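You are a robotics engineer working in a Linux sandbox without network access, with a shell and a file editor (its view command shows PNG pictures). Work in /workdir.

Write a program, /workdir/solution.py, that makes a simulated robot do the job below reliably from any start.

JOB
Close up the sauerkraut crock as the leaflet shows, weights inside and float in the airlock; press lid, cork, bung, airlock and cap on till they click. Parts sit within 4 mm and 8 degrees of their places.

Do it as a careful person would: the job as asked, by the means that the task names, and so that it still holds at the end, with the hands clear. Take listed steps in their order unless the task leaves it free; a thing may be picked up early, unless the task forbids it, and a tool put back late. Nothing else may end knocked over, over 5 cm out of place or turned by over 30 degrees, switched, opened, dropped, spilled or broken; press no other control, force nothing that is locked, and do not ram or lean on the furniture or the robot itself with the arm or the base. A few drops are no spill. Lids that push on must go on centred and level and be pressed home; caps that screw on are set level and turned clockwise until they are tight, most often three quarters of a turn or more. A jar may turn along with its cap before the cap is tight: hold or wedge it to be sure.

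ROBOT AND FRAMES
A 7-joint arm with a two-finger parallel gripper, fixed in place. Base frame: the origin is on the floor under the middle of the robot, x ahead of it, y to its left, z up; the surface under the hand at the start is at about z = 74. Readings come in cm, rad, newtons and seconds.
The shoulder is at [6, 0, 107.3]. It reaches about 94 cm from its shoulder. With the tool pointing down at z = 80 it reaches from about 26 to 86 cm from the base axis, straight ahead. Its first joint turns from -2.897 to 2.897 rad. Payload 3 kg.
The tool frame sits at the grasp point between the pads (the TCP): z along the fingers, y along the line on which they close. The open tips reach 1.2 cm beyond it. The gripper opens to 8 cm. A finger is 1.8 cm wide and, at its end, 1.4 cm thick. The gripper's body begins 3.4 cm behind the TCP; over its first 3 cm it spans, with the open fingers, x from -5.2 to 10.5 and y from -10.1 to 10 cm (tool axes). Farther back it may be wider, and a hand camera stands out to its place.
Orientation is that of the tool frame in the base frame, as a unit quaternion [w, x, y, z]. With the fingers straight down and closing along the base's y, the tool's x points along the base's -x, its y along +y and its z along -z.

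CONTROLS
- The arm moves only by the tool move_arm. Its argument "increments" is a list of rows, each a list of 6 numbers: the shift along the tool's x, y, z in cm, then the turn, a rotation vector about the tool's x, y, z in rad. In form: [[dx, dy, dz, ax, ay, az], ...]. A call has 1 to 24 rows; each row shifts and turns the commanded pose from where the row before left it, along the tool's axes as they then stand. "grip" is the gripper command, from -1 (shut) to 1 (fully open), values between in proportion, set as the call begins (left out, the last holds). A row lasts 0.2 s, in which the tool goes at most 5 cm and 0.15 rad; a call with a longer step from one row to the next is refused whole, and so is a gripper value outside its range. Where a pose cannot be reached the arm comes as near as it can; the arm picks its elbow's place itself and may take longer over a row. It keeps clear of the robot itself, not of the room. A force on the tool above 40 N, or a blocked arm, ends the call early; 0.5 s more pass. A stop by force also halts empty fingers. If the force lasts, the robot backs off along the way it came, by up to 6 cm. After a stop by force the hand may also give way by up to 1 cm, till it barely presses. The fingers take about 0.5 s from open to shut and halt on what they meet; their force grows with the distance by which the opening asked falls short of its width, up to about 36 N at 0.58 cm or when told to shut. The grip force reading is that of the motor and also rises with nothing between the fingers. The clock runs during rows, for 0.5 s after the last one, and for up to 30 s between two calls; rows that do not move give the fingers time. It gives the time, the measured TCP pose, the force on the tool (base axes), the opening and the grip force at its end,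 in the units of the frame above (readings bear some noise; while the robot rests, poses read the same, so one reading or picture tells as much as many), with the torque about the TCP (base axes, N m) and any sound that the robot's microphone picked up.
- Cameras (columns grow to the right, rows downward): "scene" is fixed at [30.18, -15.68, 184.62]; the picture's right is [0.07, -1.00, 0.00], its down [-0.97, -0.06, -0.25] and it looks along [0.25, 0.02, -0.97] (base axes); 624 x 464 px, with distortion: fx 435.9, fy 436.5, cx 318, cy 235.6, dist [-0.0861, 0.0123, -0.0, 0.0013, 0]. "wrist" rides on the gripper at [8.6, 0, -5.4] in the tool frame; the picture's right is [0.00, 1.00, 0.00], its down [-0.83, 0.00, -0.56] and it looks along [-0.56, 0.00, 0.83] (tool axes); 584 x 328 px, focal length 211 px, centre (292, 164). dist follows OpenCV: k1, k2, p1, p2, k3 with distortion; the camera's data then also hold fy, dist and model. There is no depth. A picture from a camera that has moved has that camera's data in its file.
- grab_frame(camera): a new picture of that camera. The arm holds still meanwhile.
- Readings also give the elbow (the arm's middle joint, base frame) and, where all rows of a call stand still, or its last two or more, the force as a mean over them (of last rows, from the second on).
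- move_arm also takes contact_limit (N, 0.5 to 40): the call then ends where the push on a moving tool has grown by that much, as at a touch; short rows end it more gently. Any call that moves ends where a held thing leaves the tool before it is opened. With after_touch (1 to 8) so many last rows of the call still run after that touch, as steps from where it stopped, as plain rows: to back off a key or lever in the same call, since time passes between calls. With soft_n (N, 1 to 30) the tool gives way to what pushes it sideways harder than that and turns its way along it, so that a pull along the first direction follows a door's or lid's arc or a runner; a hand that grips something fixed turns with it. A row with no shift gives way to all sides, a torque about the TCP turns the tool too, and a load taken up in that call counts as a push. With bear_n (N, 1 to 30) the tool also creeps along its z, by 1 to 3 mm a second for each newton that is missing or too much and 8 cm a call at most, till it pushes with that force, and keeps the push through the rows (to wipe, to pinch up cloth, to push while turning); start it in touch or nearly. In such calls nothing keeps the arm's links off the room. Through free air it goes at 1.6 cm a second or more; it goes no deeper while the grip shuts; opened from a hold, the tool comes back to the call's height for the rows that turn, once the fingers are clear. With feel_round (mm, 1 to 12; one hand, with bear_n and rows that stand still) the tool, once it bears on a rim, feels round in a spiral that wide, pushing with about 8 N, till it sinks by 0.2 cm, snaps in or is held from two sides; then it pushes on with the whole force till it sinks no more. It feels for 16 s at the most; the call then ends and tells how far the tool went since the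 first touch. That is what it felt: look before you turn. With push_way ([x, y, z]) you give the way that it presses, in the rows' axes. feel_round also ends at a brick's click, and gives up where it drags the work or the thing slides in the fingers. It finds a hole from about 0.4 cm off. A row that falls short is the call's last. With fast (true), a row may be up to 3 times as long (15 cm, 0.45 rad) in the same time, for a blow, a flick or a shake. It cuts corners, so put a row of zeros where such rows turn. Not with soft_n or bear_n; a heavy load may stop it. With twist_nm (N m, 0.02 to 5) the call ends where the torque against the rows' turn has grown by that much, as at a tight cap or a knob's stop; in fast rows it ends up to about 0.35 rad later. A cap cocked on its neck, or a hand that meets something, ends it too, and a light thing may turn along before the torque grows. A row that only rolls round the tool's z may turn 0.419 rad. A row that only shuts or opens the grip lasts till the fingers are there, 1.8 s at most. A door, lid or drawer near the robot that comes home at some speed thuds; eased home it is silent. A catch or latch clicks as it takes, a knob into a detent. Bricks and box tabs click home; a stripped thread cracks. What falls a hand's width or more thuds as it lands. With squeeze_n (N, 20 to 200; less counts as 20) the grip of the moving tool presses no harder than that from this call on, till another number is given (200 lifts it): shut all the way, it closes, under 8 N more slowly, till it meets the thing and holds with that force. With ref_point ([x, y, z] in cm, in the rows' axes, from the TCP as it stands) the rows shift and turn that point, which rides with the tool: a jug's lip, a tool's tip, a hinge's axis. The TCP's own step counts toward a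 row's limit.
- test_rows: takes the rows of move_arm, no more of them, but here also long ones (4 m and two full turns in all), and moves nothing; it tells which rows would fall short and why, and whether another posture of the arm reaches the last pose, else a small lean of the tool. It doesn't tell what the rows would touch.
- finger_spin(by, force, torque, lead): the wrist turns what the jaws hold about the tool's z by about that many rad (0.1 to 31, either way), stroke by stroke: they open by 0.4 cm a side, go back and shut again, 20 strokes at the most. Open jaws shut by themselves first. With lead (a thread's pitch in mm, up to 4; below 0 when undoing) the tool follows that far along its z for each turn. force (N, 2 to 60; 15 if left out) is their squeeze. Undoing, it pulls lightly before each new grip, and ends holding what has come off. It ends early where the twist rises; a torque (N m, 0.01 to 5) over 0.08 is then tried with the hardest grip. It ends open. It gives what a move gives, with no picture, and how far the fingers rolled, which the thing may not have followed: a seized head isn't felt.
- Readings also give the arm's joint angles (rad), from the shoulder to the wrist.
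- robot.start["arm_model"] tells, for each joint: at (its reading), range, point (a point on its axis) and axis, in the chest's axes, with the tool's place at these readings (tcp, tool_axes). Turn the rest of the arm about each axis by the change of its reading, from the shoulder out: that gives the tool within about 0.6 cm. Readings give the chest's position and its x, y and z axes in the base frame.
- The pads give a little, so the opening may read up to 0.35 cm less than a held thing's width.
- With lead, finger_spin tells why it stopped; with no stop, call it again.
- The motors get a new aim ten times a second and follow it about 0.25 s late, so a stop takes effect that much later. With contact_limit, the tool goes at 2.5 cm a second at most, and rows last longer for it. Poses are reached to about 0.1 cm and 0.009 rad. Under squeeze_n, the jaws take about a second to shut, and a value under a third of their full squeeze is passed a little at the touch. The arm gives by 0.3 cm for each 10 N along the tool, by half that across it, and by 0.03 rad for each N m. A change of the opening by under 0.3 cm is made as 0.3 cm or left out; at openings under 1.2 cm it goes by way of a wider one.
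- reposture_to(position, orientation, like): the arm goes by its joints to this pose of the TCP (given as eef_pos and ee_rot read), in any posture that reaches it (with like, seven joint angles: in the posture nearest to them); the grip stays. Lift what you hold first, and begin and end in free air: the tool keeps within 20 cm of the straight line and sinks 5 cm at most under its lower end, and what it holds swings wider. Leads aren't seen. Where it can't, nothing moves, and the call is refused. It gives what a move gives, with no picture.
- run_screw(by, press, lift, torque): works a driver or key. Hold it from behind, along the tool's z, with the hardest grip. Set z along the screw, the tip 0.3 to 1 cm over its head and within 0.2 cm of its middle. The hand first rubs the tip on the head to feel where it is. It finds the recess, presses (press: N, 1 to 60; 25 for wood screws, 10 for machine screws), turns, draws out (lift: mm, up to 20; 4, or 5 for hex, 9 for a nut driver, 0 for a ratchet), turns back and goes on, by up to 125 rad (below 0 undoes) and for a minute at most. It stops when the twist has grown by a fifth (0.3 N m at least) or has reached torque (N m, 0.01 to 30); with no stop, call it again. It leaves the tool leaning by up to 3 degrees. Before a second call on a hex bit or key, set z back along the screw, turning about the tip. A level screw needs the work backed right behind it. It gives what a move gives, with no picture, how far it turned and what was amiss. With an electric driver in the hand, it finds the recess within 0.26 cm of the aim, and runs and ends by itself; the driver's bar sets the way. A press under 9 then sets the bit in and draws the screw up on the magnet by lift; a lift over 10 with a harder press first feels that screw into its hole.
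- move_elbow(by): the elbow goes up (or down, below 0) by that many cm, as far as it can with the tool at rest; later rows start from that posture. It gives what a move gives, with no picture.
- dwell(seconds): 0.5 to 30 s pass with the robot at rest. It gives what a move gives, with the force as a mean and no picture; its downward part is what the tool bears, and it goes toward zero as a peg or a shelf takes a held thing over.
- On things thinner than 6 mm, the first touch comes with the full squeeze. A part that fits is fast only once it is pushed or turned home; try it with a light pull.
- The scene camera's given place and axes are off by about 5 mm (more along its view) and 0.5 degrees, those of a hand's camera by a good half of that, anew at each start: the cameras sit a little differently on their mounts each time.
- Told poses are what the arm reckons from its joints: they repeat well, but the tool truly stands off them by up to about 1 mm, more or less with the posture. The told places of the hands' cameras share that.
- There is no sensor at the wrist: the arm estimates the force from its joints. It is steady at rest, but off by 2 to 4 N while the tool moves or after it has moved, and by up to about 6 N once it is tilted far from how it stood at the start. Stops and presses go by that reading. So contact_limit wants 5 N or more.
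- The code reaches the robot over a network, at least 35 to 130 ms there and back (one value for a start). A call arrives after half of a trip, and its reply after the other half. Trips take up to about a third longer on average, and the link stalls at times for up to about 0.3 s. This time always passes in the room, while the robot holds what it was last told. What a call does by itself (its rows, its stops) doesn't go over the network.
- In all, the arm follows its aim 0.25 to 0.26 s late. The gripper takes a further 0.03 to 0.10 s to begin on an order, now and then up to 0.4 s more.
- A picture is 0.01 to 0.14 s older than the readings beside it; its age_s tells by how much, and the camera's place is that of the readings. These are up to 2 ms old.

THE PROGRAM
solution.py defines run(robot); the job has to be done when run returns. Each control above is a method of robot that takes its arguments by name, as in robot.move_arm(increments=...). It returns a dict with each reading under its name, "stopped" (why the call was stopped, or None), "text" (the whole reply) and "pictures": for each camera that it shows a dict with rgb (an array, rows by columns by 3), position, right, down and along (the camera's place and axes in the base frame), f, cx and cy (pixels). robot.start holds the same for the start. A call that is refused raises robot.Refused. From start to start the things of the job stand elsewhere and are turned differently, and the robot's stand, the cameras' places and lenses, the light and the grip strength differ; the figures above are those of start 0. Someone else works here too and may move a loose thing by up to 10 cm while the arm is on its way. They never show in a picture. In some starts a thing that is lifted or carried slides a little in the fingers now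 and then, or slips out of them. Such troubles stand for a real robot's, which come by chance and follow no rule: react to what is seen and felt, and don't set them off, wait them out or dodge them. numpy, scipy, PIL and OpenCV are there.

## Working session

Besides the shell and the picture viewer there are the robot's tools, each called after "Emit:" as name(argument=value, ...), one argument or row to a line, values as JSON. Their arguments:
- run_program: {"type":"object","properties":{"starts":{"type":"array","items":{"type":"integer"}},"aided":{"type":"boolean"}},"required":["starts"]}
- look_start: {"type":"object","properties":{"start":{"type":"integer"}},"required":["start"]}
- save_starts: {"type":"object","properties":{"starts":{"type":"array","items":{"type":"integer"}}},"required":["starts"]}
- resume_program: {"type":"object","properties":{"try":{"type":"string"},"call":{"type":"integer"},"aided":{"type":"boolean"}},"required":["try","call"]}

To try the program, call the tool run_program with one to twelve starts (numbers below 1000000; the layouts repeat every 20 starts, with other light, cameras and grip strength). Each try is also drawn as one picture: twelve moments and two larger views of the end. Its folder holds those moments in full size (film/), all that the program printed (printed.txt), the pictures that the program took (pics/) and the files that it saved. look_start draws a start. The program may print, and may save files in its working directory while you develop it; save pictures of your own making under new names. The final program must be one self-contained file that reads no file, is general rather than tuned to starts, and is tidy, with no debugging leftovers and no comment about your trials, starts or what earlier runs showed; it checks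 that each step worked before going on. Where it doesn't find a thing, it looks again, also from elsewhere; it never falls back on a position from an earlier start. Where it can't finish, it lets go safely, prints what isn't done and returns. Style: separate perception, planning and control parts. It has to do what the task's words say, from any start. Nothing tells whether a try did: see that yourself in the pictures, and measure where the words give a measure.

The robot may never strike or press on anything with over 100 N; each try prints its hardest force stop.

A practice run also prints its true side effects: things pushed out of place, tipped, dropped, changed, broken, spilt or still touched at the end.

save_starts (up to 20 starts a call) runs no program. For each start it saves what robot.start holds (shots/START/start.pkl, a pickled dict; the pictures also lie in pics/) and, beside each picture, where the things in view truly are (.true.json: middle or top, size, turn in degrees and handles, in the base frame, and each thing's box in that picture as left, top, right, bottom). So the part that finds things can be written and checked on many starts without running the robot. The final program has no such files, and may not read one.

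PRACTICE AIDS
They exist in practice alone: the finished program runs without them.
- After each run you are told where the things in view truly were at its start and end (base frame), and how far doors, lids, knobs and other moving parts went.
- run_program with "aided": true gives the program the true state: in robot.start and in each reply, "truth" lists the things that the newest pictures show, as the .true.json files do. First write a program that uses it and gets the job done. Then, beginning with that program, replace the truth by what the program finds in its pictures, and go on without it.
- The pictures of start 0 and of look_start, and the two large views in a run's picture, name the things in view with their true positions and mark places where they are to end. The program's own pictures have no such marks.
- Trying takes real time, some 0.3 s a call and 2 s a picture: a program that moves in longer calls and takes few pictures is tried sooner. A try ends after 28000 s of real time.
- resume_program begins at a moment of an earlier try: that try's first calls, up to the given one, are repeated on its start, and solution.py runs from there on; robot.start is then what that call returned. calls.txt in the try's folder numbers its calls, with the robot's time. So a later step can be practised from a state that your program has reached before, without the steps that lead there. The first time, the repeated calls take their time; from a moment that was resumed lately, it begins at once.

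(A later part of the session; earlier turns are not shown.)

```bash
cd /workdir; cat src/30_find.py src/35_scene.py
```

```text
# ======================================================================================
# Perception: finding things on the table
# ======================================================================================

TABLE = 74.0
TABLE_SPREAD = np.array([0.15, 0.035, 0.05])

# The least support at which a thing counts as seen; weights and cork are faint against wood.
FAIR_SUPPORT = {"crock": 0.38, "half-weighted crock": 0.38, "closed crock": 0.38, "lid": 0.45, "plate": 0.45,
                "stand": 0.35, "weight": 0.27, "airlock": 0.38, "cap": 0.42, "bung": 0.45, "float": 0.45, "cork": 0.3}


def table_hue(views):
    """The commonest strong hue in the views."""
    hues = np.vstack([view.colour[::4, ::4, 1:].reshape(-1, 2) for view in views])
    counts, *borders = np.histogram2d(*hues.T, bins=100, range=[(-1, 1)] * 2, weights=np.sum(hues ** 2, axis=1))
    peak = np.unravel_index(ndimage.gaussian_filter(counts, 1.0).argmax(), counts.shape)
    rough = np.array([border[i] + 0.01 for border, i in zip(borders, peak)])
    return np.median(hues[norm(hues - rough, axis=1) < 0.08], axis=0)


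def table_colour(view, hue):
    """The table's colour in one view."""
    colours = view.colour[::4, ::4].reshape(-1, 3)
    alike = norm(colours[:, 1:] - hue, axis=1) < 0.06
    return np.r_[np.median(colours[alike if alike.any() else slice(None), 0]), hue]


def outline(thing, view):
    """The thing's convex outline in a view, in pixels."""
    points = thing.points
    ahead = apply(inv(view.pose), points)[:, 2] > 2
    return cv2.convexHull(np.round(view.project(points[ahead])).astype(np.int32)) if ahead.any() else None


class TopView:
    """A part of the table from above, put together from views."""

    CELL = 0.4

    def __init__(self, views, hue, middle, half_width):
        self.views, self.hue = views, hue
        steps = np.arange(-half_width, half_width, self.CELL)
        self.cells = box_corners(middle[0] + steps, middle[1] + steps, [TABLE]).reshape(len(steps), -1, 3)

    def layers(self, height, others):
        """For each view the colours against the table's at that height over the cells, and their weight."""
        points = self.cells + height * Z
        for view in self.views:
            free = view.past_fingers.copy()
            for hull in (outline(other, view) for other in others):
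                if hull is not None:
                    cv2.polylines(cv2.fillConvexPoly(free, hull, 0), [hull], True, 0, 3)
            pixels = view.project(points)
            weight = sample(free, pixels) * view.frames(pixels) / np.sum((points - view.eye) ** 2, axis=2) ** 2
            yield sample(view.colour, pixels) - table_colour(view, self.hue), weight

    def bare(self):
        """The cells at which some view shows the table's own colour."""
        shown = [(weight > 0) & (norm(colour[..., 1:] / TABLE_SPREAD[1:], axis=2) < 2.5)
                 for colour, weight in self.layers(0, [])]
        return ndimage.binary_opening(ndimage.binary_closing(np.any(shown, axis=0)), iterations=2)

    def blobs(self, thing, others, allowed, by_tint):
        """Places where a patch of the thing's size stands out, by the thing's tint or by any colour."""
        points = thing.points
        height = (0.85 if thing.kind == "crock" else 0.5) * (points[:, 2].max() - TABLE)
        tint = np.array(TINTS[thing.kind]) / TABLE_SPREAD
        total, weights = 0, 1e-15
        for colour, weight in self.layers(height, others):
            if by_tint:
                share = (colour / TABLE_SPREAD) @ tint / (tint @ tint)
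                share = np.clip(np.minimum(share, 3 - share), -0.5, 1.2)
            else:
                share = np.minimum(norm(colour / TABLE_SPREAD, axis=2) / 4, 1)
            total, weights = total + weight * share, weights + weight
        seen = (weights > 1e-12).astype(float)
        radius = np.sqrt(cv2.contourArea(hull_of(points)) / np.pi) / self.CELL
        inner, outer = (ndimage.gaussian_filter(total / weights, share * radius)
                        / (ndimage.gaussian_filter(seen, share * radius) + 0.1) for share in (0.55, 1.3))
        contrast = (inner - outer) * seen
        peaks = (contrast == ndimage.maximum_filter(contrast, int(2 * radius) | 1)) & (contrast > 0.04) & allowed
        return self.cells[peaks][np.argsort(-contrast[peaks])[:5]]


def hull_of(cells):
    return cv2.convexHull(cells[:, :2].astype(np.float32))[:, 0]


def depth_within(hull, points):
    """How far points lie inside a convex polygon (below 0 outside)."""
    along = unit(np.roll(hull, -1, axis=0) - hull)
    inward = along[:, ::-1] * [-1, 1]
    return (points[..., :2] @ inward.T - np.sum(hull * inward, axis=1)).min(axis=-1)


def find_table(top):
    """The outline of the largest stretch of bare table."""
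    labels, count = ndimage.label(top.bare())
    if not count:
        return None
    cells = top.cells[labels == np.bincount(labels[labels > 0]).argmax()]
    return cv2.approxPolyDP(hull_of(cells), 1.0, True)[:, 0]


def find_leaflet(top, shoulder):
    """The leaflet, by its straight foot with bare table ahead of it and beside it; or None."""
    bare, best_fit, best = top.bare().astype(np.float32), 0.6, None
    steps = np.arange(-64, 65) * top.CELL
    places = box_corners(steps, steps, [0]).reshape(len(steps), -1, 3)
    for yaw in np.arange(-np.pi, np.pi, 3 * DEG):
        deep, wide = places @ level(yaw), np.abs(places @ level(yaw + np.pi / 2))
        paper = (deep > 0) & (deep < 3) & (wide < 21)
        ahead, beside = (deep < 0) & (deep > -2) & (wide < 21), (np.abs(deep - 1) < 2) & (np.abs(wide - 22) < 1)
        kernel = 0.6 * ahead / ahead.sum() + 0.4 * beside / beside.sum() - paper / paper.sum()
        fits = cv2.filter2D(bare, -1, kernel, borderType=cv2.BORDER_CONSTANT)
        fits *= unit(top.cells - shoulder) @ level(yaw) > 0.4
        if fits.max() > best_fit:
            foot = top.cells.reshape(-1, 3)[fits.argmax()]
            best_fit, best = fits.max(), pose(foot + 9.65 * level(yaw), rot(yaw * Z)) @ RESTS["leaflet"][0]
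    return None if best is None else refine(Thing("leaflet", best), top.views, [], reaches=(5, 3))


def tint_fine(thing, views, others, hue):
    """What is taken off a thing's support where no view shows it in the colour of its kind. Glare can
    hide the colour of the large glazed parts, so their fine is small."""
    errors, wanted = [np.inf], np.array(TINTS[thing.kind])
    for view in views:
        points = thing.samples(150)
        local = apply(inv(thing.pose), points)
        in_mouth = (local[:, 2] < 0.01) & (norm(local[:, :2], axis=1) < MOUTHS.get(thing.kind, (0,))[0])
        points = points[view.shows(points, others + [thing]) & ~in_mouth]
        if len(points):
            pixels = view.project(0.85 * points + 0.15 * thing.middle)
            tint = np.median(sample(view.colour, pixels), axis=0) - table_colour(view, hue)
            errors.append(norm((tint - wanted) / (TABLE_SPREAD * [1.5, 1, 1] + 0.2 * np.abs(wanted))))
    return min(0.15 * max(min(errors) - 1.5, 0), 0.1 if thing.shape.reach > 5 else 1)


def candidates(kind, top, others, allowed):
    """Matches for a thing of that kind, the likeliest first, each with its support."""
    for by_tint, rest in itertools.product((True, False), RESTS[kind][:2]):
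        for place in top.blobs(Thing(kind, pose(TABLE * Z) @ rest), others, allowed, by_tint):
            thing = Thing(kind, pose(place) @ rest)
            views = clearest(thing, top.views, others, 3)
            if views:
                thing, fit = match(thing, views, others, 0.8 + 0.2 * thing.shape.reach, np.pi)
                yield thing, fit - tint_fine(thing, views, others, top.hue)


def find(kind, top, others, allowed):
    """The best match for a thing of that kind in the top view, or None."""
    best, best_fit = None, FAIR_SUPPORT[kind]
    for thing, fit in candidates(kind, top, others, allowed):
        if fit > best_fit:
            best, best_fit = thing, fit
        if fit > FAIR_SUPPORT[kind] + 0.15:
            break
    return best


SEARCH_ORDER = ["crock", "lid", "plate", "stand", "first weight", "second weight", "airlock", "cap", "bung", "float",
                "cork"]
SHIFT_ALLOWED, TURN_ALLOWED = 0.33, 6.5 * DEG  # a little less than the job allows


class Scene:
    """What is known of the table, of the things on it and of the part in the hand."""

    def __init__(self, shoulder):
        self.shoulder = shoulder
        self.things, self.fitted, self.mirages = {}, [], []
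        self.table = self.hue = self.load = None

    def others(self, *names):
        return [thing for name, thing in self.things.items() if name not in names]

    def in_the_way(self, name, tool):
        """Whatever may hide the named thing from a hand at that pose."""
        return self.others(name) + ([self.load.moved(tool)] if self.load else [])

    def seat(self, name, spin=0.0):
        return self.things["crock"].pose @ SEATS[name] @ pose(R=rot(spin * Z))

    def nearest_seat(self, name):
        """A part's place, turned as the part is wherever that is free."""
        spin = heading((inv(self.seat(name)) @ self.things[name].pose)[:3, 0])
        return self.seat(name, 0.0 if name == "second weight" else spin)

    def is_placed(self, name, height, leeway=1):
        """Whether a part is within leeway times the tolerances of its place, or up to that height over it."""
        if name not in self.things:
            return False
        offset = inv(self.nearest_seat(name)) @ self.things[name].pose
        middle = SHAPES[kind_of(name)].middle
        shift = apply(offset, middle) - middle
        return (norm(shift[:2]) < leeway * SHIFT_ALLOWED and -leeway * SHIFT_ALLOWED < shift[2] < height
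                and norm(rotvec(offset[:3, :3])) < leeway * TURN_ALLOWED)

    def note_fitted(self, name):
        """Counts a part as one with the crock from now on."""
        crock = self.things["crock"].pose
        if name in SETS_HEADING and name in self.things:
            crock = self.nearest_seat(name) @ inv(SEATS[name])
            crock = shifted(crock, (self.things[name].pose[:3, 3] - crock[:3, 3]) * [1, 1, 0] * (name == "lid"))
        self.fitted = self.fitted + [name]
        self.things.pop(name, None)
        self.things["crock"] = crock_with(self.fitted, crock)

    def foreseen(self, name):
        """The scene as it will be when that part's turn comes."""
        later = copy.copy(self)
        later.things = dict(self.things)
        for earlier in list(SEATS)[len(self.fitted):list(SEATS).index(name)]:
            later.note_fitted(earlier)
        return later

    def whole_table(self, views):
        return TopView(views, self.hue, self.shoulder + (35, 15, 0), 85)

    def map_table(self, views):
        """Takes the table's colour and outline from the views."""
        self.hue = table_hue(views)
        table = find_table(self.whole_table(views))
        self.table = table if self.table is None else hull_of(np.vstack([self.table, table]))

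    def search(self, names, views, around=None):
        """Looks in the views for the named things, all over the table or round a place."""
        top = self.whole_table(views) if around is None else TopView(views, self.hue, around, 24)
        if around is None and "leaflet" not in self.things:
            leaflet = find_leaflet(top, self.shoulder)
            if leaflet:
                self.things["leaflet"] = leaflet
        for name in sorted(names, key=SEARCH_ORDER.index):
            allowed = (depth_within(self.table, top.cells) > 1) & (norm(top.cells - self.shoulder, axis=2) < 108)
            for other in self.others(name, "scene camera"):
                allowed &= depth_within(hull_of(other.points), top.cells) < 0
            for mirage in self.mirages:
                if mirage.kind == kind_of(name):
                    allowed &= norm((top.cells - mirage.middle)[..., :2], axis=2) > 2
            thing = find(kind_of(name), top, self.others(name), allowed)
            if thing:
                self.things[name] = thing

    def locate(self, name, views, shift=1.0):
        """Corrects a thing's pose by the views, if they show it within shift of there."""
        known, others = self.things[name], self.in_the_way(name, views[-1].tool)
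        thing, fit = match(known, views, others, shift, min(0.9 / known.shape.reach, 0.35))
        if name == "crock":
            thing = likelier(refine(known, views, others, UNMOVED), thing, views, others)
        else:
            fit -= tint_fine(thing, views, others, self.hue)
        if min(fit, support(thing, views[-1:], others) + 0.1) < FAIR_SUPPORT[thing.kind]:
            return False
        self.things[name] = thing
        return True

    def trace_crock(self, views):
        """Finds the crock, with whatever is on it, where it may have been pushed to."""
        crock, others = self.things["crock"], self.in_the_way("crock", views[-1].tool)
        self.things["crock"] = scan(scan(crock, views, others, 12, 0), views, others, 0.5, np.pi * crock.has_heading)
        if not self.locate("crock", views):
            self.things["crock"] = crock
        return self.things["crock"] is not crock

    def follow_load(self, view):
        """Corrects the pose of the part in the hand, which may have slid out along its axis or, if it is held
        from the side, across it. No slide is sought along the line of sight, since none would show."""
        thing, axes, others = self.load.moved(view.tool), view.tool[:3, :3], self.others()
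        along = thing.pose[:3, 2]
        out = along if abs(axes[:, 2] @ along) > 0.66 else unit(axes[:, 2] - along * (axes[:, 2] @ along))
        slid = scan(thing, [view], others, 0.9, 0, np.c_[out, 0 * X, Z])
        kept, slid = (refine(each, [view], others, IN_HAND, axes) for each in (thing, slid))
        self.load = likelier(kept, slid, [view], others).moved(inv(view.tool))

    def locate_on_seat(self, name, views):
        """Corrects the pose of a part that was let go in its place, if the views show it there."""
        known, others = self.things[name], self.others(name)
        sunk = known.moved(pose((self.seat(name)[2, 3] - known.pose[2, 3]) * Z))
        thing = refine(known, views, others, ON_SEAT)
        for guess in (known, sunk):
            found = refine(scan(guess, views, others, 0.6, 0.15 * known.has_heading), views, others, ON_SEAT)
            thing = likelier(thing, found, views, others)
        if support(thing, views, others) < 0.8 * FAIR_SUPPORT[thing.kind]:
            return False
        self.things[name] = thing
        return True
```

```bash
cd /workdir; cat src/40_kin.py src/42_grasps.py src/47_hole.py
```

```text
# ======================================================================================
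# Planning
# ======================================================================================


def turns(axis, angles):
    """Rotation matrices about one axis for many angles."""
    K = np.cross(np.eye(3), axis)
    return np.eye(3) + np.sin(angles)[:, None, None] * K + (1 - np.cos(angles))[:, None, None] * (K @ K)


class Kinematics:
    """Forward and inverse kinematics, for many postures at a time."""

    def __init__(self, start):
        model = start["arm_model"]
        chest = pose(start["chest position"], np.array(start["chest axes"]).T)
        self.home = np.array(model["at"])
        self.low, self.high = np.array(model["range"]).T
        self.points = apply(chest, model["point"])
        self.axes = unit(np.array(model["axis"]) @ chest[:3, :3].T)
        self.tool = chest @ pose(model["tcp"], Rotation.from_matrix(np.array(model["tool_axes"]).T).as_matrix())
        self.shoulder = self.points[0]

    def forward(self, q):
        """Tool poses, and a point on and the direction of each joint's axis."""
        R, t = np.tile(np.eye(3), (len(q), 1, 1)), np.zeros((len(q), 3))
        points, axes = [], []
        for j in range(7):
            points.append(R @ self.points[j] + t)
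            axes.append(R @ self.axes[j])
            R = R @ turns(self.axes[j], q[:, j] - self.home[j])
            t = points[-1] - R @ self.points[j]
        T = np.tile(np.eye(4), (len(q), 1, 1))
        T[:, :3, :3], T[:, :3, 3] = R, t
        return T @ self.tool, np.stack(points, 1), np.stack(axes, 1)

    def balls(self, q):
        """The middles of the balls of FOREARM and WRIST for each posture."""
        tools, points, axes = self.forward(q)
        forearm = points[:, 4, None] + FOREARM[:, :1] * axes[:, 4, None] + FOREARM[:, 1:2] * axes[:, 5, None]
        wrist = tools[:, None, :3, 3] + WRIST[:, :1] * tools[:, None, :3, 2] + WRIST[:, 1:2] * tools[:, None, :3, 1]
        return np.concatenate([forearm, wrist], axis=1)

    def seeds(self, poses):
        """Rough elbow-up postures for the poses."""
        wrist = poses[:, :3, 3] - 21 * poses[:, :3, 2] - self.shoulder
        q, out = np.zeros((len(poses), 7)), norm(wrist[:, :2], axis=1)
        q[:, 0] = np.arctan2(wrist[:, 1], wrist[:, 0])
        q[:, 1], q[:, 3] = np.interp(out, (30, 78), (-0.3, 1.1)), np.interp(out, (30, 78), (2.7, 0.9))
        straight, _, axes = self.forward(q)
        frame = np.stack([np.cross(axes[:, 5], axes[:, 4]), axes[:, 5], axes[:, 4]], axis=2)
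        left = frame.transpose(0, 2, 1) @ poses[:, :3, :3] @ straight[:, :3, :3].transpose(0, 2, 1) @ frame
        q[:, 4] = np.arctan2(left[:, 1, 2], left[:, 0, 2] + 0.3)
        q[:, 5] = np.arccos(np.clip(left[:, 2, 2], -1, 1))
        middle = (self.low[6] + self.high[6]) / 2
        both = np.arctan2(left[:, 1, 0] - left[:, 0, 1], left[:, 0, 0] + left[:, 1, 1])
        q[:, 6] = middle + wrap(both - q[:, 4] - middle)
        return np.clip(q, self.low + 0.1, self.high - 0.1)

    def inverse(self, poses, q=None, rounds=36):
        """Postures for the poses, with the elbow up and away from the limits, and their strain, which is
        infinite for those that don't arrive."""
        poses = np.asarray(poses)
        q = self.seeds(poses) if q is None else np.array(np.broadcast_to(q, (len(poses), 7)))
        for k in range(rounds + 1):
            T, points, axes = self.forward(q)
            turn = Rotation.from_matrix(poses[:, :3, :3] @ T[:, :3, :3].transpose(0, 2, 1)).as_rotvec()
            error = np.c_[(poses[:, :3, 3] - T[:, :3, 3]) / 30, turn]
            if k == rounds:
                return q, np.where(norm(error, axis=1) < 2e-3, self.strain(q), np.inf)
            J = np.concatenate([np.cross(axes, T[:, None, :3, 3] - points) / 30, axes], axis=2)
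            solver = J @ np.linalg.inv(J.transpose(0, 2, 1) @ J + 2e-3 * np.eye(6))
            wish = np.maximum(self.low + 0.4 - q, 0) - np.maximum(q - self.high + 0.4, 0)
            wish[:, 2] -= 0.5 * q[:, 2]
            wish *= 0.6 * (k < rounds - 12)
            step = wish + np.einsum("nij,nj->ni", solver, error - np.einsum("nij,ni->nj", J, wish))
            step *= np.minimum(1, 0.3 / (np.abs(step).max(axis=1, keepdims=True) + 1e-9))
            q = np.clip(q + step, self.low + 0.06, self.high - 0.06)

    def strain(self, q):
        """How awkward postures are: near a limit, with a straight elbow or wrist, or the elbow aside."""
        room = np.minimum(q - self.low, self.high - q)
        return (np.sum((np.maximum(0.45 - room, 0) / 0.3) ** 2, axis=-1)
                + (np.maximum(0.95 - q[..., 3], 0) / 0.25) ** 2 + 0.5 * q[..., 2] ** 2
                + (np.maximum(0.35 - np.abs(q[..., 5]), 0) / 0.25) ** 2)


# For each kind: its width between the pads, how far out from its axis they take it, and how high
# over its foot the fingertips end.
GRIPS = {"plate": (1.8, 0.0, 1.9), "weight": (1.2, 3.1, 1.72), "lid": (4.4, 0.0, 1.77), "cork": (2.0, 0.0, 1.2),
         "bung": (2.5, 0.0, 1.7), "airlock": (3.6, 0.0, 4.7), "float": (2.2, 0.0, 2.0), "cap": (4.3, 0.0, 0.14)}
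SLACK = 0.9  # how much wider than a part the jaws open to let it go
SPINS = np.arange(-np.pi, np.pi, 15 * DEG)

# tool: the hand's pose; held: the part's pose in the shut hand; style: what grasps that are alike at
# the crock have in common, or None for one that only serves to move the part on the table.
Grasp = collections.namedtuple("Grasp", "tool held width opening cost style")


def tip_reach(R, opening, way):
    """How far the fingertips of a hand with the axes R reach from the TCP along that way."""
    return (hand_corners(opening)[[0, 3]] @ R.T @ way).max()


def grasp_at(thing, point, R, width, spare, cost, style):
    """The grasp at a point and with axes in the thing's frame, drawn back across the closing line till
    the fingertips clear the table; None if the pads would then hold too little."""
    tool, opening = thing.pose @ pose(point, R), min(width + spare, 8.0)
    back = unit(Z - tool[:3, 1] * tool[2, 1])
    rise = max(TABLE + 0.12 + tip_reach(tool[:3, :3], opening, -Z) - tool[2, 3], 0) / back[2]
    if rise and tip_reach(tool[:3, :3], opening, -back) - rise < 0.5:
        return None
    tool = shifted(tool, rise * back)
    return Grasp(tool, inv(tool) @ thing.pose, width, opening, cost, style)


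def askew(thing, point, angle):
    """The thing as jaws leave it that close at that angle to it round a point of its frame."""
    return thing.moved(displacement(np.r_[0, 0, 0, angle * Z], np.eye(3), apply(thing.pose, point)))


def upright_grasp(thing, spin, pitch):
    """Round the axis, with the fingers well away from the lid's small collar."""
    width, _, tip = GRIPS[thing.kind]
    R, is_lid = tool_axes(spin, pitch), thing.kind == "lid"
    if is_lid and abs(np.sin(spin)) > 0.6:
        return None
    return grasp_at(thing, (tip + tip_reach(R, 0.0, -Z)) * Z, R, width, 2.0, (pitch / 0.4) ** 2, (pitch, spin * is_lid))


def rib_grasp(thing, spin, pitch, skew):
    """Across a weight's rib; along it or askew only to move the weight on the table."""
    width, out, tip = GRIPS["weight"]
    R, across = tool_axes(spin, pitch), abs(np.sin(spin)) > 0.5
    point = (0, out if across else out + 0.2, tip + tip_reach(R, 0.0, -Z))
    return grasp_at(askew(thing, point, skew), point, R, width if across else 3.2, 2.0 + 2 * abs(skew),
                    (pitch / 0.4) ** 2 + 8 * abs(skew) + (not across), (pitch, spin) if across and not skew else None)


def side_grasp(thing, lean, flip, roll, skew, share, short):
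    """Across a lying part at that share of its length, or, with no share, in the grip in which it is
    fitted, best with flip, which has the camera over it. The fingers lean from its axis by lean and stop
    short of it by short."""
    width, _, tip = GRIPS[thing.kind]
    R = rot(roll * Z) @ tool_axes(0, lean) @ rot(flip * Z)
    if not share and (lean > 1.3 or skew or short):
        return None
    point = (share * thing.shape.height or tip + tip_reach(R, 0.0, -Z)) * Z
    by_stem = thing.kind == "airlock" and point[2] < 3
    return grasp_at(askew(thing, point, skew), point - short * R[:, 2], R, 0.9 if by_stem else width,
                    (1.2 if roll else 2.0) + 2.5 * abs(skew),
                    4 * abs(roll) + 8 * abs(skew) + 0.3 * abs(lean - np.pi / 2) + 3 * by_stem + 2 * short
                    + 3 * (not share and not flip),
                    None if share else (lean, flip))


def end_grasp(thing, side, pitch, skew, aside):
    """End to end on a lying part; on the airlock the fingertips stop short of the stem."""
    low, short = (2.9, 1.9 + abs(aside) / 2) if thing.kind == "airlock" else (0.0, 0.0)
    point = (low + thing.shape.height) / 2 * Z
    turned = askew(thing, point, skew)
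    R = turned.pose[:3, :3].T @ tool_axes(heading(turned.pose[:3, 2]) + side * np.pi / 2, pitch)
    return grasp_at(turned, point + R @ (aside, 0, -short), R, thing.shape.height - low, 2.0,
                    2 + (pitch / 0.6) ** 2 + 8 * abs(skew) + 2 * abs(aside), None)


def turning_grasp(thing, spin, flip):
    """On a part that stands on its head, as far aslant as the table allows, and with room for the
    fingertips once it is laid on its side."""
    width, _, tip = GRIPS[thing.kind]
    R = tool_axes(0, (149 if flip else 131) * DEG) @ rot(flip * Z)
    aside = max(tip_reach(R, 0.0, X) + 0.2 - width / 2, 0.5)
    return grasp_at(thing.turned(spin), (-aside, 0, tip), R, width, 2.0, 0.0, None)


def grasps(thing, thorough):
    """The grasps to be tried on a thing: the plain ones, or many more."""
    pitches = np.arange(-48, 37, 4 if thorough else 12) * DEG
    skews = np.arange(-5, 6) / 5 if thorough else np.zeros(1)
    if thing.lies:
        shares, shorts, asides = ((0, 0.16, 0.48, 0.65), (0, 0.6), (0, -0.9, 0.9)) if thorough else ((0, 0.6), [0], [0])
        shares = [share for share in shares if share != 0.16 or thing.kind == "airlock"]
        sorts = {side_grasp: (np.arange(50, 131, 10) * DEG, (0, np.pi), (0, -0.27, 0.27), 0.95 * skews, shares, shorts),
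                 end_grasp: ((-1, 1), pitches, 0.5 * skews[np.abs(skews) < 0.5], asides)}
    elif thing.is_upturned:
        sorts = {turning_grasp: (SPINS, (0, np.pi))}
    elif thing.kind == "weight":
        sorts = {rib_grasp: (SPINS[::6], pitches, 0.45 * skews)}
    else:
        sorts = {upright_grasp: (SPINS, pitches)}
    options = (sort(thing, *choice) for sort, choices in sorts.items() for choice in itertools.product(*choices))
    return [grasp for grasp in options if grasp]



# How each kind meets its rim: how far off the middle it still slides in, and how wide the bevels are.
FUNNELS = {"plate": (0.3, 0.2), "weight": (0.4, 0.2), "lid": (0.1, 0.2), "cork": (0.08, 0.25), "bung": (0.1, 0.25),
           "airlock": (0.05, 0.25), "float": (0.4, 0.2), "cap": (0.1, 0.2)}


class Hole:
    """Where a hole lies, judged by the heights at which a part has touched down round it. Places count
    from where the part was expected to come to rest."""

    PLACES = grid((0.9, 0.03), (0.9, 0.03), (0, 1))

    def __init__(self, play, bevel, rim):
        self.play, self.bevel, self.expected_rim, self.rim = play, bevel, rim, rim
        self.touches = []

    def note_touch(self, place):
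        """Takes in a touch; tells whether it lies deep enough to be inside."""
        self.touches.append(place)
        self.rim = max(self.rim, place[2])
        return place[2] < max(self.expected_rim - self.bevel - 0.2, 0.2) or place[2] < self.rim - self.bevel - 0.25

    def likeliest(self):
        misfit = np.sum(self.PLACES ** 2, axis=1) / 0.15 ** 2
        if self.touches:
            touches = np.array(self.touches)
            off = norm(self.PLACES[:, None, :2] - touches[:, :2], axis=2) - self.play
            rims = touches[:, 2] + np.clip(self.bevel - off, 0, self.bevel)
            rim = (rims.sum(axis=1) + 0.04 * self.expected_rim) / (len(touches) + 0.04)
            scatter = np.sum((rims - rim[:, None]) ** 2, axis=1) + 0.04 * (rim - self.expected_rim) ** 2
            misfit += scatter / 0.04 ** 2 + 8 * np.sum(off < 0, axis=1)
        return self.PLACES[misfit.argmin()]
```

```bash
cd /workdir; cat src/45_plan.py src/50_arm.py
```

```text
def box_distances(boxes, points):
    """Signed distance from each box to the nearest of the points."""
    if not len(points):
        return np.full(len(boxes), 9.0)
    out = np.abs(points[None] - boxes.mean(axis=1)[:, None]) - (boxes[:, 1] - boxes[:, 0])[:, None] / 2
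    return (norm(np.maximum(out, 0), axis=2) + np.minimum(out.max(axis=2), 0)).min(axis=1)


class Room:
    """The free space round some things. Past the table's edge there may be a wall."""

    def __init__(self, things, table, shoulder):
        self.tree = cKDTree(np.vstack([np.zeros((1, 3))] + [thing.points for thing in things]))
        self.table, self.shoulder = table, shoulder

    def gaps(self, tool, opening):
        """The gaps from the fingers to the things, and from the hand's body to the things or the table."""
        near = self.tree.data[self.tree.query_ball_point(apply(tool, (0, 0, -7)), 16)]
        gaps = box_distances(hand_boxes(opening), apply(inv(tool), near))
        lowest = apply(tool, hand_corners(opening)[FINGER_BOXES:])[..., 2].min()
        return gaps[:FINGER_BOXES].min(), min(gaps[FINGER_BOXES:].min(), lowest - TABLE)

    def arm_gap(self, balls):
        """The gap from the forearm and the wrist to the things, the table and what lies past its edge."""
        free = np.minimum(self.tree.query(balls, distance_upper_bound=20)[0], balls[:, 2] - TABLE)
        inside = np.maximum(depth_within(self.table, balls) + 3, 56 - norm((balls - self.shoulder)[:, :2], axis=1))
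        return (np.minimum(free, inside) - BALL_RADII).min()

    def load_gap(self, tool, load):
        return np.inf if load is None else self.tree.query(apply(tool, load.points[::5]))[0].min()

    def transit_gap(self, tool, balls, opening, load):
        over_table = apply(tool, hand_corners(opening)[0] if load is None else load.samples(40))[:, 2].min() - TABLE
        return min(*self.gaps(tool, opening), self.arm_gap(balls), self.load_gap(tool, load), over_table / 3)


def crowding(gap, least, ample):
    """The cost of a gap: none if it is ample, infinite under the least."""
    return np.inf if gap < least else 2.5 * (max(ample - gap, 0) / (ample - least)) ** 2


def travel(a, b):
    return 0.12 * np.abs(a - b).sum(axis=-1)


def in_steps(stops, step):
    """Postures along the straight ways between the stops, no joint turning more than step at a time."""
    counts = [int(np.abs(b - a).max() / step) + 2 for a, b in zip(stops, stops[1:])]
    return np.vstack([np.linspace(a, b, count)[1:] for a, b, count in zip(stops, stops[1:], counts)])


# The hand comes in at high in that posture and goes on by hover to goal.
Way = collections.namedtuple("Way", "cost posture high hover goal")
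Pick = collections.namedtuple("Pick", "cost grasp way")


class Planner:
    """Chooses grasps, ways and viewpoints for the scene as it is known."""

    def __init__(self, kinematics, camera, scene):
        self.kin, self.camera, self.scene = kinematics, camera, scene

    def room(self, *without):
        return Room(self.scene.others(*without), self.scene.table, self.kin.shoulder)

    def drawn_in(self, tool, reach=74.0):
        """The pose shifted level toward the shoulder till its wrist is within that reach."""
        wrist = apply(tool, -21 * Z) - self.kin.shoulder
        out = norm(wrist[:2])
        return shifted(tool, -level(heading(wrist)) * max(out - np.sqrt(max(reach ** 2 - wrist[2] ** 2, 0)), 0))

    def raised(self, tool, load=None):
        """The pose lifted till the hand and its load would pass over the crock."""
        points = hand_corners(6.0).reshape(-1, 3)
        lowest = ((points if load is None else np.vstack([points, load.points])) @ tool[2, :3]).min() + tool[2, 3]
        crock = self.scene.things["crock"].shape if "crock" in self.scene.things else SHAPES["crock"]
        return shifted(tool, max(TABLE + crock.height + 3.5 - lowest, 2.0) * Z)

    def ways(self, goals, hovers, openings, room, load=None):
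        """For each goal the way there; its cost is infinite where it is blocked or out of reach."""
        highs = [self.drawn_in(self.raised(hover, load)) for hover in hovers]
        costs, q = np.zeros(len(goals)), self.kin.seeds(np.array(goals))
        for poses, share in ((goals, 1.0), (hovers, 0.5), (highs, 0.2)):
            for i in np.flatnonzero(np.isfinite(costs)):
                fingers, body = room.gaps(poses[i], openings[i])
                costs[i] += share * (crowding(fingers, 0.05, 0.3 if load else 1.2) + crowding(body, 0.4, 2.0))
            left = np.flatnonzero(np.isfinite(costs))
            if len(left):
                q[left], strain = self.kin.inverse([poses[i] for i in left], q[left])
                crowded = [crowding(room.arm_gap(balls), 0.0, 4.0) for balls in self.kin.balls(q[left])]
                costs[left] += share * (strain + crowded)
        return [Way(*each) for each in zip(costs, q, highs, hovers, goals)]

    def picks(self, name, thing, posture):
        """The grasps that the hand can get to, the best first. It comes in along its fingers, where
        the camera shows the part, or else straight down."""
        picks, room = [], self.room(name)
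        least = min(room.load_gap(np.eye(4), thing) - 0.1, 0.5)
        for thorough, from_above in ((False, False), (True, False), (True, True)):
            options = [grasp for grasp in grasps(thing, thorough)
                       if room.load_gap(grasp.tool, Thing(thing.kind, grasp.held)) > least]
            goals = [grasp.tool for grasp in options]
            hovers = [shifted(goal, 5 * Z) if from_above else goal @ pose(-6 * Z) for goal in goals]
            ways = self.ways(goals, hovers, [grasp.opening for grasp in options], room) if options else []
            picks += [Pick(grasp.cost + way.cost + from_above + travel(way.posture, posture), grasp, way)
                      for grasp, way in zip(options, ways) if np.isfinite(way.cost)]
            if any(pick.cost < 4 for pick in picks):
                break
        return sorted(picks, key=lambda pick: pick.cost)

    def set_downs(self, name, load, places, opening, height):
        """The ways to bring a load, given in the hand's frame, down from that height to each place."""
        goals = [place @ inv(load.pose) for place in places]
        hovers = [shifted(goal, height * Z) for goal in goals]
        return self.ways(goals, hovers, [opening] * len(goals), self.room(name), load)

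    def fitting(self, name, load, width, posture, spins=SPINS):
        """The best way to fit the load in the crock, and how far it is then turned on its seat."""
        crock = self.scene.things["crock"]
        spins = [0.0] if name == "second weight" else spins
        places = [shifted(self.scene.seat(name, spin), FALLS.get(name, 0.0) * Z) for spin in spins]
        ways = self.set_downs(name, load, places, width + SLACK, entry_depth(name) + 1.0)
        costs = np.array([way.cost + travel(way.posture, posture) for way in ways])
        if name == "first weight":
            opposite = [shifted(way.goal, 2 * (crock.middle - way.goal[:3, 3]) * [1, 1, 0]) for way in ways]
            costs += self.kin.inverse(opposite)[1]
        if name == "lid":
            costs += [1.5 * max(place[:3, 0] @ unit(crock.middle - self.kin.shoulder) + 0.3, 0) for place in places]
        best = costs.argmin()
        return ways[best]._replace(cost=costs[best]), spins[best]

    def direct_pick(self, name, picks):
        """The pick from which the part is best fitted at once, with the cost of both; or None."""
        best, tried = None, set()
        for pick in picks:
            if pick.grasp.style is None or pick.grasp.style in tried or (best and pick.cost >= best.cost):
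                continue
            tried.add(pick.grasp.style)
            load = Thing(kind_of(name), pick.grasp.held)
            cost = pick.cost + self.fitting(name, load, pick.grasp.width, pick.way.posture)[0].cost
            if cost < (best.cost if best else np.inf):
                best = pick._replace(cost=cost)
        return best

    def free_spots(self, name, near):
        """Places on the table within easy reach and far from other things, the best first."""
        spots = np.array([self.kin.shoulder * [1, 1, 0] + out * level(azimuth) + TABLE * Z
                          for out in (42, 48, 54, 60, 66) for azimuth in np.arange(-60, 100, 6) * DEG])
        free = np.minimum(self.room(name).tree.query(spots)[0], depth_within(self.scene.table, spots))
        from_crock = norm((spots - self.scene.things["crock"].middle)[:, :2], axis=1)
        costs = (np.maximum(14 - free, 0) / 3 + np.maximum(28 - from_crock, 0) / 4
                 + np.abs(norm((spots - self.kin.shoulder)[:, :2], axis=1) - 54) / 12 + norm(spots - near, axis=1) / 60)
        return [spots[i] for i in np.argsort(costs) if free[i] > SHAPES[kind_of(name)].reach + 3]

    def lay_downs(self, name, load, taken, opening, posture):
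        """Good ways to lay a load on a free spot as it was taken, or on its side if it stood on its head;
        each with the part as it will lie."""
        for spot in self.free_spots(name, taken.middle)[:8:2]:
            there = taken.moved(pose(spot - taken.middle)).at_rest(TABLE)
            if there.is_upturned:
                short_of_level = (4 if there.kind == "cap" else 12) * DEG
                there = Thing(there.kind, pose(spot) @ LYING[there.kind]).turned(short_of_level, Y)
                there = there.moved(pose((TABLE - there.points[:, 2].min()) * Z))
            places = [there.turned(spin) for spin in SPINS]
            ways = self.set_downs(name, load, [place.pose for place in places], opening, 2.0)
            facing = np.array([place.pose[:3, 2] @ unit((spot - self.kin.shoulder) * [1, 1, 0]) for place in places])
            costs = [way.cost + travel(way.posture, posture) for way in ways] + 1.5 * facing
            yield from ((ways[i], places[i]) for i in np.argsort(costs)[:2] if np.isfinite(costs[i]))

    def parking(self, name, picks):
        """A pick and a way to lay the part down where it can be taken as it is fitted; or None."""
        for pick in picks[:12:3]:
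            load = Thing(kind_of(name), pick.grasp.held)
            for way, place in self.lay_downs(name, load, load.moved(pick.grasp.tool), pick.grasp.opening,
                                             pick.way.posture):
                if self.direct_pick(name, self.picks(name, place.at_rest(TABLE), way.posture)):
                    return pick, way
        return None

    def gets_harder(self, name, posture):
        """Whether a part will be hard to get at once the parts before it are on the crock, and is no harder now."""
        def best(planner):
            return min([pick.cost for pick in planner.picks(name, self.scene.things[name], posture)] + [np.inf])

        later = best(Planner(self.kin, self.camera, self.scene.foreseen(name)))
        return later > 6 and best(self) < later + 0.5

    def thumb_press(self, name, opening, posture):
        """The best way to set the fingertips on a part's top from above."""
        part, room = self.scene.things[name], self.room("crock", name)
        top = apply(part.pose, part.shape.height * Z)
        goals = [pose(top + tip_reach(R, 0.0, -Z) * Z, R) for R in map(tool_axes, SPINS[::2])]
        ways = self.ways(goals, [shifted(goal, 1.5 * Z) for goal in goals], [opening] * len(goals), room)
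        return min(ways, key=lambda way: way.cost + travel(way.posture, posture))

    def free_poses(self, tools, opening, gap):
        """Postures for poses in free air, and their cost, which is infinite with less than that gap."""
        room, (q, costs) = self.room(), self.kin.inverse(tools)
        for i, balls in enumerate(self.kin.balls(q)):
            if np.isfinite(costs[i]):
                costs[i] += crowding(room.transit_gap(tools[i], balls, opening, self.scene.load), gap, 2 * gap)
        return q, costs

    def viewpoint(self, name, thing, distance, opening, posture, used=()):
        """A posture that shows a thing well, steeply from above and from no side used before; or None."""
        azimuth, mount = heading(thing.middle - self.kin.shoulder), self.camera.mount
        rays = [(side, -0.15, 1) for side in ((0, -0.85, 0.85) if self.scene.load else (0,))]
        tools = []
        for ray, yaw, pitch in itertools.product(rays, np.arange(-3, 5) * 0.6, (-0.7, -0.45, -0.2, 0.05, 0.3)):
            R = tool_axes(azimuth + yaw, pitch)
            tools.append(pose(thing.middle - R @ apply(mount, distance * unit(ray)), R))
        q, costs = self.free_poses(tools, opening, 2.5)
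        for i in np.flatnonzero(np.isfinite(costs)):
            sight = Sight(self.camera, tools[i], opening)
            back = sight.eye - thing.middle
            costs[i] += (travel(q[i], posture) + 2 * angle_between(back, Z) ** 2
                         + 8 * (1 - sight.share_shown(thing, self.scene.in_the_way(name, tools[i])))
                         + sum(12 * max(0.5 - angle_between(back, eye - thing.middle), 0) for eye in used))
        return q[costs.argmin()] if np.isfinite(costs.min()) else None

    def station(self, out, azimuth, height, pitch, opening):
        """The posture that holds the camera at that place round the shoulder, or None if it isn't safe."""
        R = tool_axes(azimuth, pitch)
        eye = self.kin.shoulder * [1, 1, 0] + out * level(azimuth) + (TABLE + height) * Z
        q, costs = self.free_poses([pose(eye - R @ self.camera.mount[:3, 3], R)], opening, 2.0)
        return q[0] if np.isfinite(costs[0]) else None

    def route(self, start, end, opening):
        """Postures in short steps from start to end: straight, or else up and drawn in on the way."""
        room, tried = self.room(), []
        for shares, rise, reach in (((), 0, 0), ((0.5,), 8, 66), ((0.1, 0.9), 8, 60), ((0, 0.5, 1), 16, 50)):
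            stops = [start + share * (end - start) for share in shares]
            if stops:
                tools = [self.drawn_in(shifted(tool, rise * Z), reach) for tool in self.kin.forward(np.array(stops))[0]]
                stops = list(self.kin.inverse(tools, stops)[0])
            stops = [start] + stops + [end]
            q = in_steps(stops, 0.06)
            gaps = [room.transit_gap(tool, balls, opening, self.scene.load)
                    for tool, balls in zip(self.kin.forward(q)[0], self.kin.balls(q))]
            tried.append((min(gaps), in_steps(stops, 0.9)))
            if min(gaps) > min(3.0, gaps[0] - 0.3, gaps[-1] - 0.3):
                break
        return max(tried, key=lambda each: each[0])[1]


# ======================================================================================
# Control
# ======================================================================================


class Setback(Exception):
    """A step went wrong and is to be tried anew."""


class Impasse(Exception):
    """The job can't be finished."""


def tool_pose(reading):
    return pose(reading["eef_pos"], Rotation.from_quat(np.roll(reading["ee_rot"], -1)).as_matrix())


class Arm:
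    """The arm, its gripper and its camera."""

    STILL = [0.0] * 6

    def __init__(self, robot):
        self.robot, self.lost_below, self.has_clicked = robot, 0.0, False
        self.note(robot.start)
        self.camera = Camera(robot.start["pictures"]["wrist"], self.tool)

    @property
    def holds(self):
        return self.lost_below > 0

    def note(self, reply):
        """Takes in a reply's readings; tells whether the call was stopped."""
        self.tool, self.posture = tool_pose(reply), np.array(reply["joint angles"])
        self.opening = reply["gripper_width"]
        self.has_clicked |= any(line.startswith("heard") and ("snap" in line or "click" in line)
                                for line in reply["text"].splitlines())
        if self.holds and (self.opening < self.lost_below or "left the tool" in str(reply["stopped"])):
            self.lost_below = 0.0
            raise Setback("it slipped out of the fingers")
        return bool(reply["stopped"])

    def move(self, goal, step=2.5, **options):
        """Goes straight to a pose, by step cm a row; tells whether it got there unhindered."""
        distance, angle = apart(self.tool, goal)
        left = int(max(distance / step, angle / 0.1)) + 1
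        while left:
            poses = [between(self.tool, goal, k / left) for k in range(min(left, 24) + 1)]
            steps = [inv(a) @ b for a, b in zip(poses, poses[1:])]
            rows = [[float(v) for v in (*each[:3, 3], *rotvec(each[:3, :3]))] for each in steps]
            if self.note(self.robot.move_arm(increments=rows, **options)):
                return False
            left -= len(rows)
        return True

    def shift(self, by, step=2.5, **options):
        return self.move(shifted(self.tool, by), step, **options)

    def swing(self, tool, posture):
        """Goes by the joints to a pose in free air; tells whether it got there unhindered."""
        orientation = np.roll(Rotation.from_matrix(tool[:3, :3]).as_quat(), 1)
        try:
            return not self.note(self.robot.reposture_to(
                position=tool[:3, 3].tolist(), orientation=orientation.tolist(), like=posture.tolist()))
        except self.robot.Refused:
            return self.move(tool)

    def set_jaws(self, width, **options):
        self.note(self.robot.move_arm(increments=[self.STILL], grip=float(np.clip(width / 4 - 1, -1, 1)), **options))

    def open(self, width):
        self.lost_below = 0.0
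        self.set_jaws(width)

    def grasp(self, gently=False):
        """Shuts the jaws on a part. A gentle grip stays just under the part's width, since jaws that go
        on closing shoot a small tapered part away once it slips."""
        self.lost_below = 0.0
        self.set_jaws(0.0, squeeze_n=20 if gently else 200)
        width, asked = self.opening, 0.0
        if gently and width > 1.5:
            asked = width - 0.3
            self.set_jaws(asked)
        self.lost_below = asked + 0.3 * (width - asked) + 0.01

    def touch_down(self, depth):
        """Lowers the hand gently by at most depth; tells whether it met something. The force reading
        drifts, so a touch counts only if the next push gets no further."""
        goal, height = shifted(self.tool, -depth * Z), np.inf
        while not self.move(goal, 0.15, contact_limit=7):
            if height - self.tool[2, 3] < 0.15:
                return True
            height = self.tool[2, 3]
        return False

    def press(self, force, **options):
        """Bears straight down with that force."""
        down = (self.tool[:3, :3].T @ -Z).tolist()
        self.note(self.robot.move_arm(increments=[self.STILL] * 10, bear_n=force, push_way=down, **options))

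    def look(self):
        self.note(self.robot.dwell(seconds=0.5))
        rgb = self.robot.grab_frame(camera="wrist")["pictures"]["wrist"]["rgb"]
        return View(self.camera, self.tool, self.opening, rgb)
```

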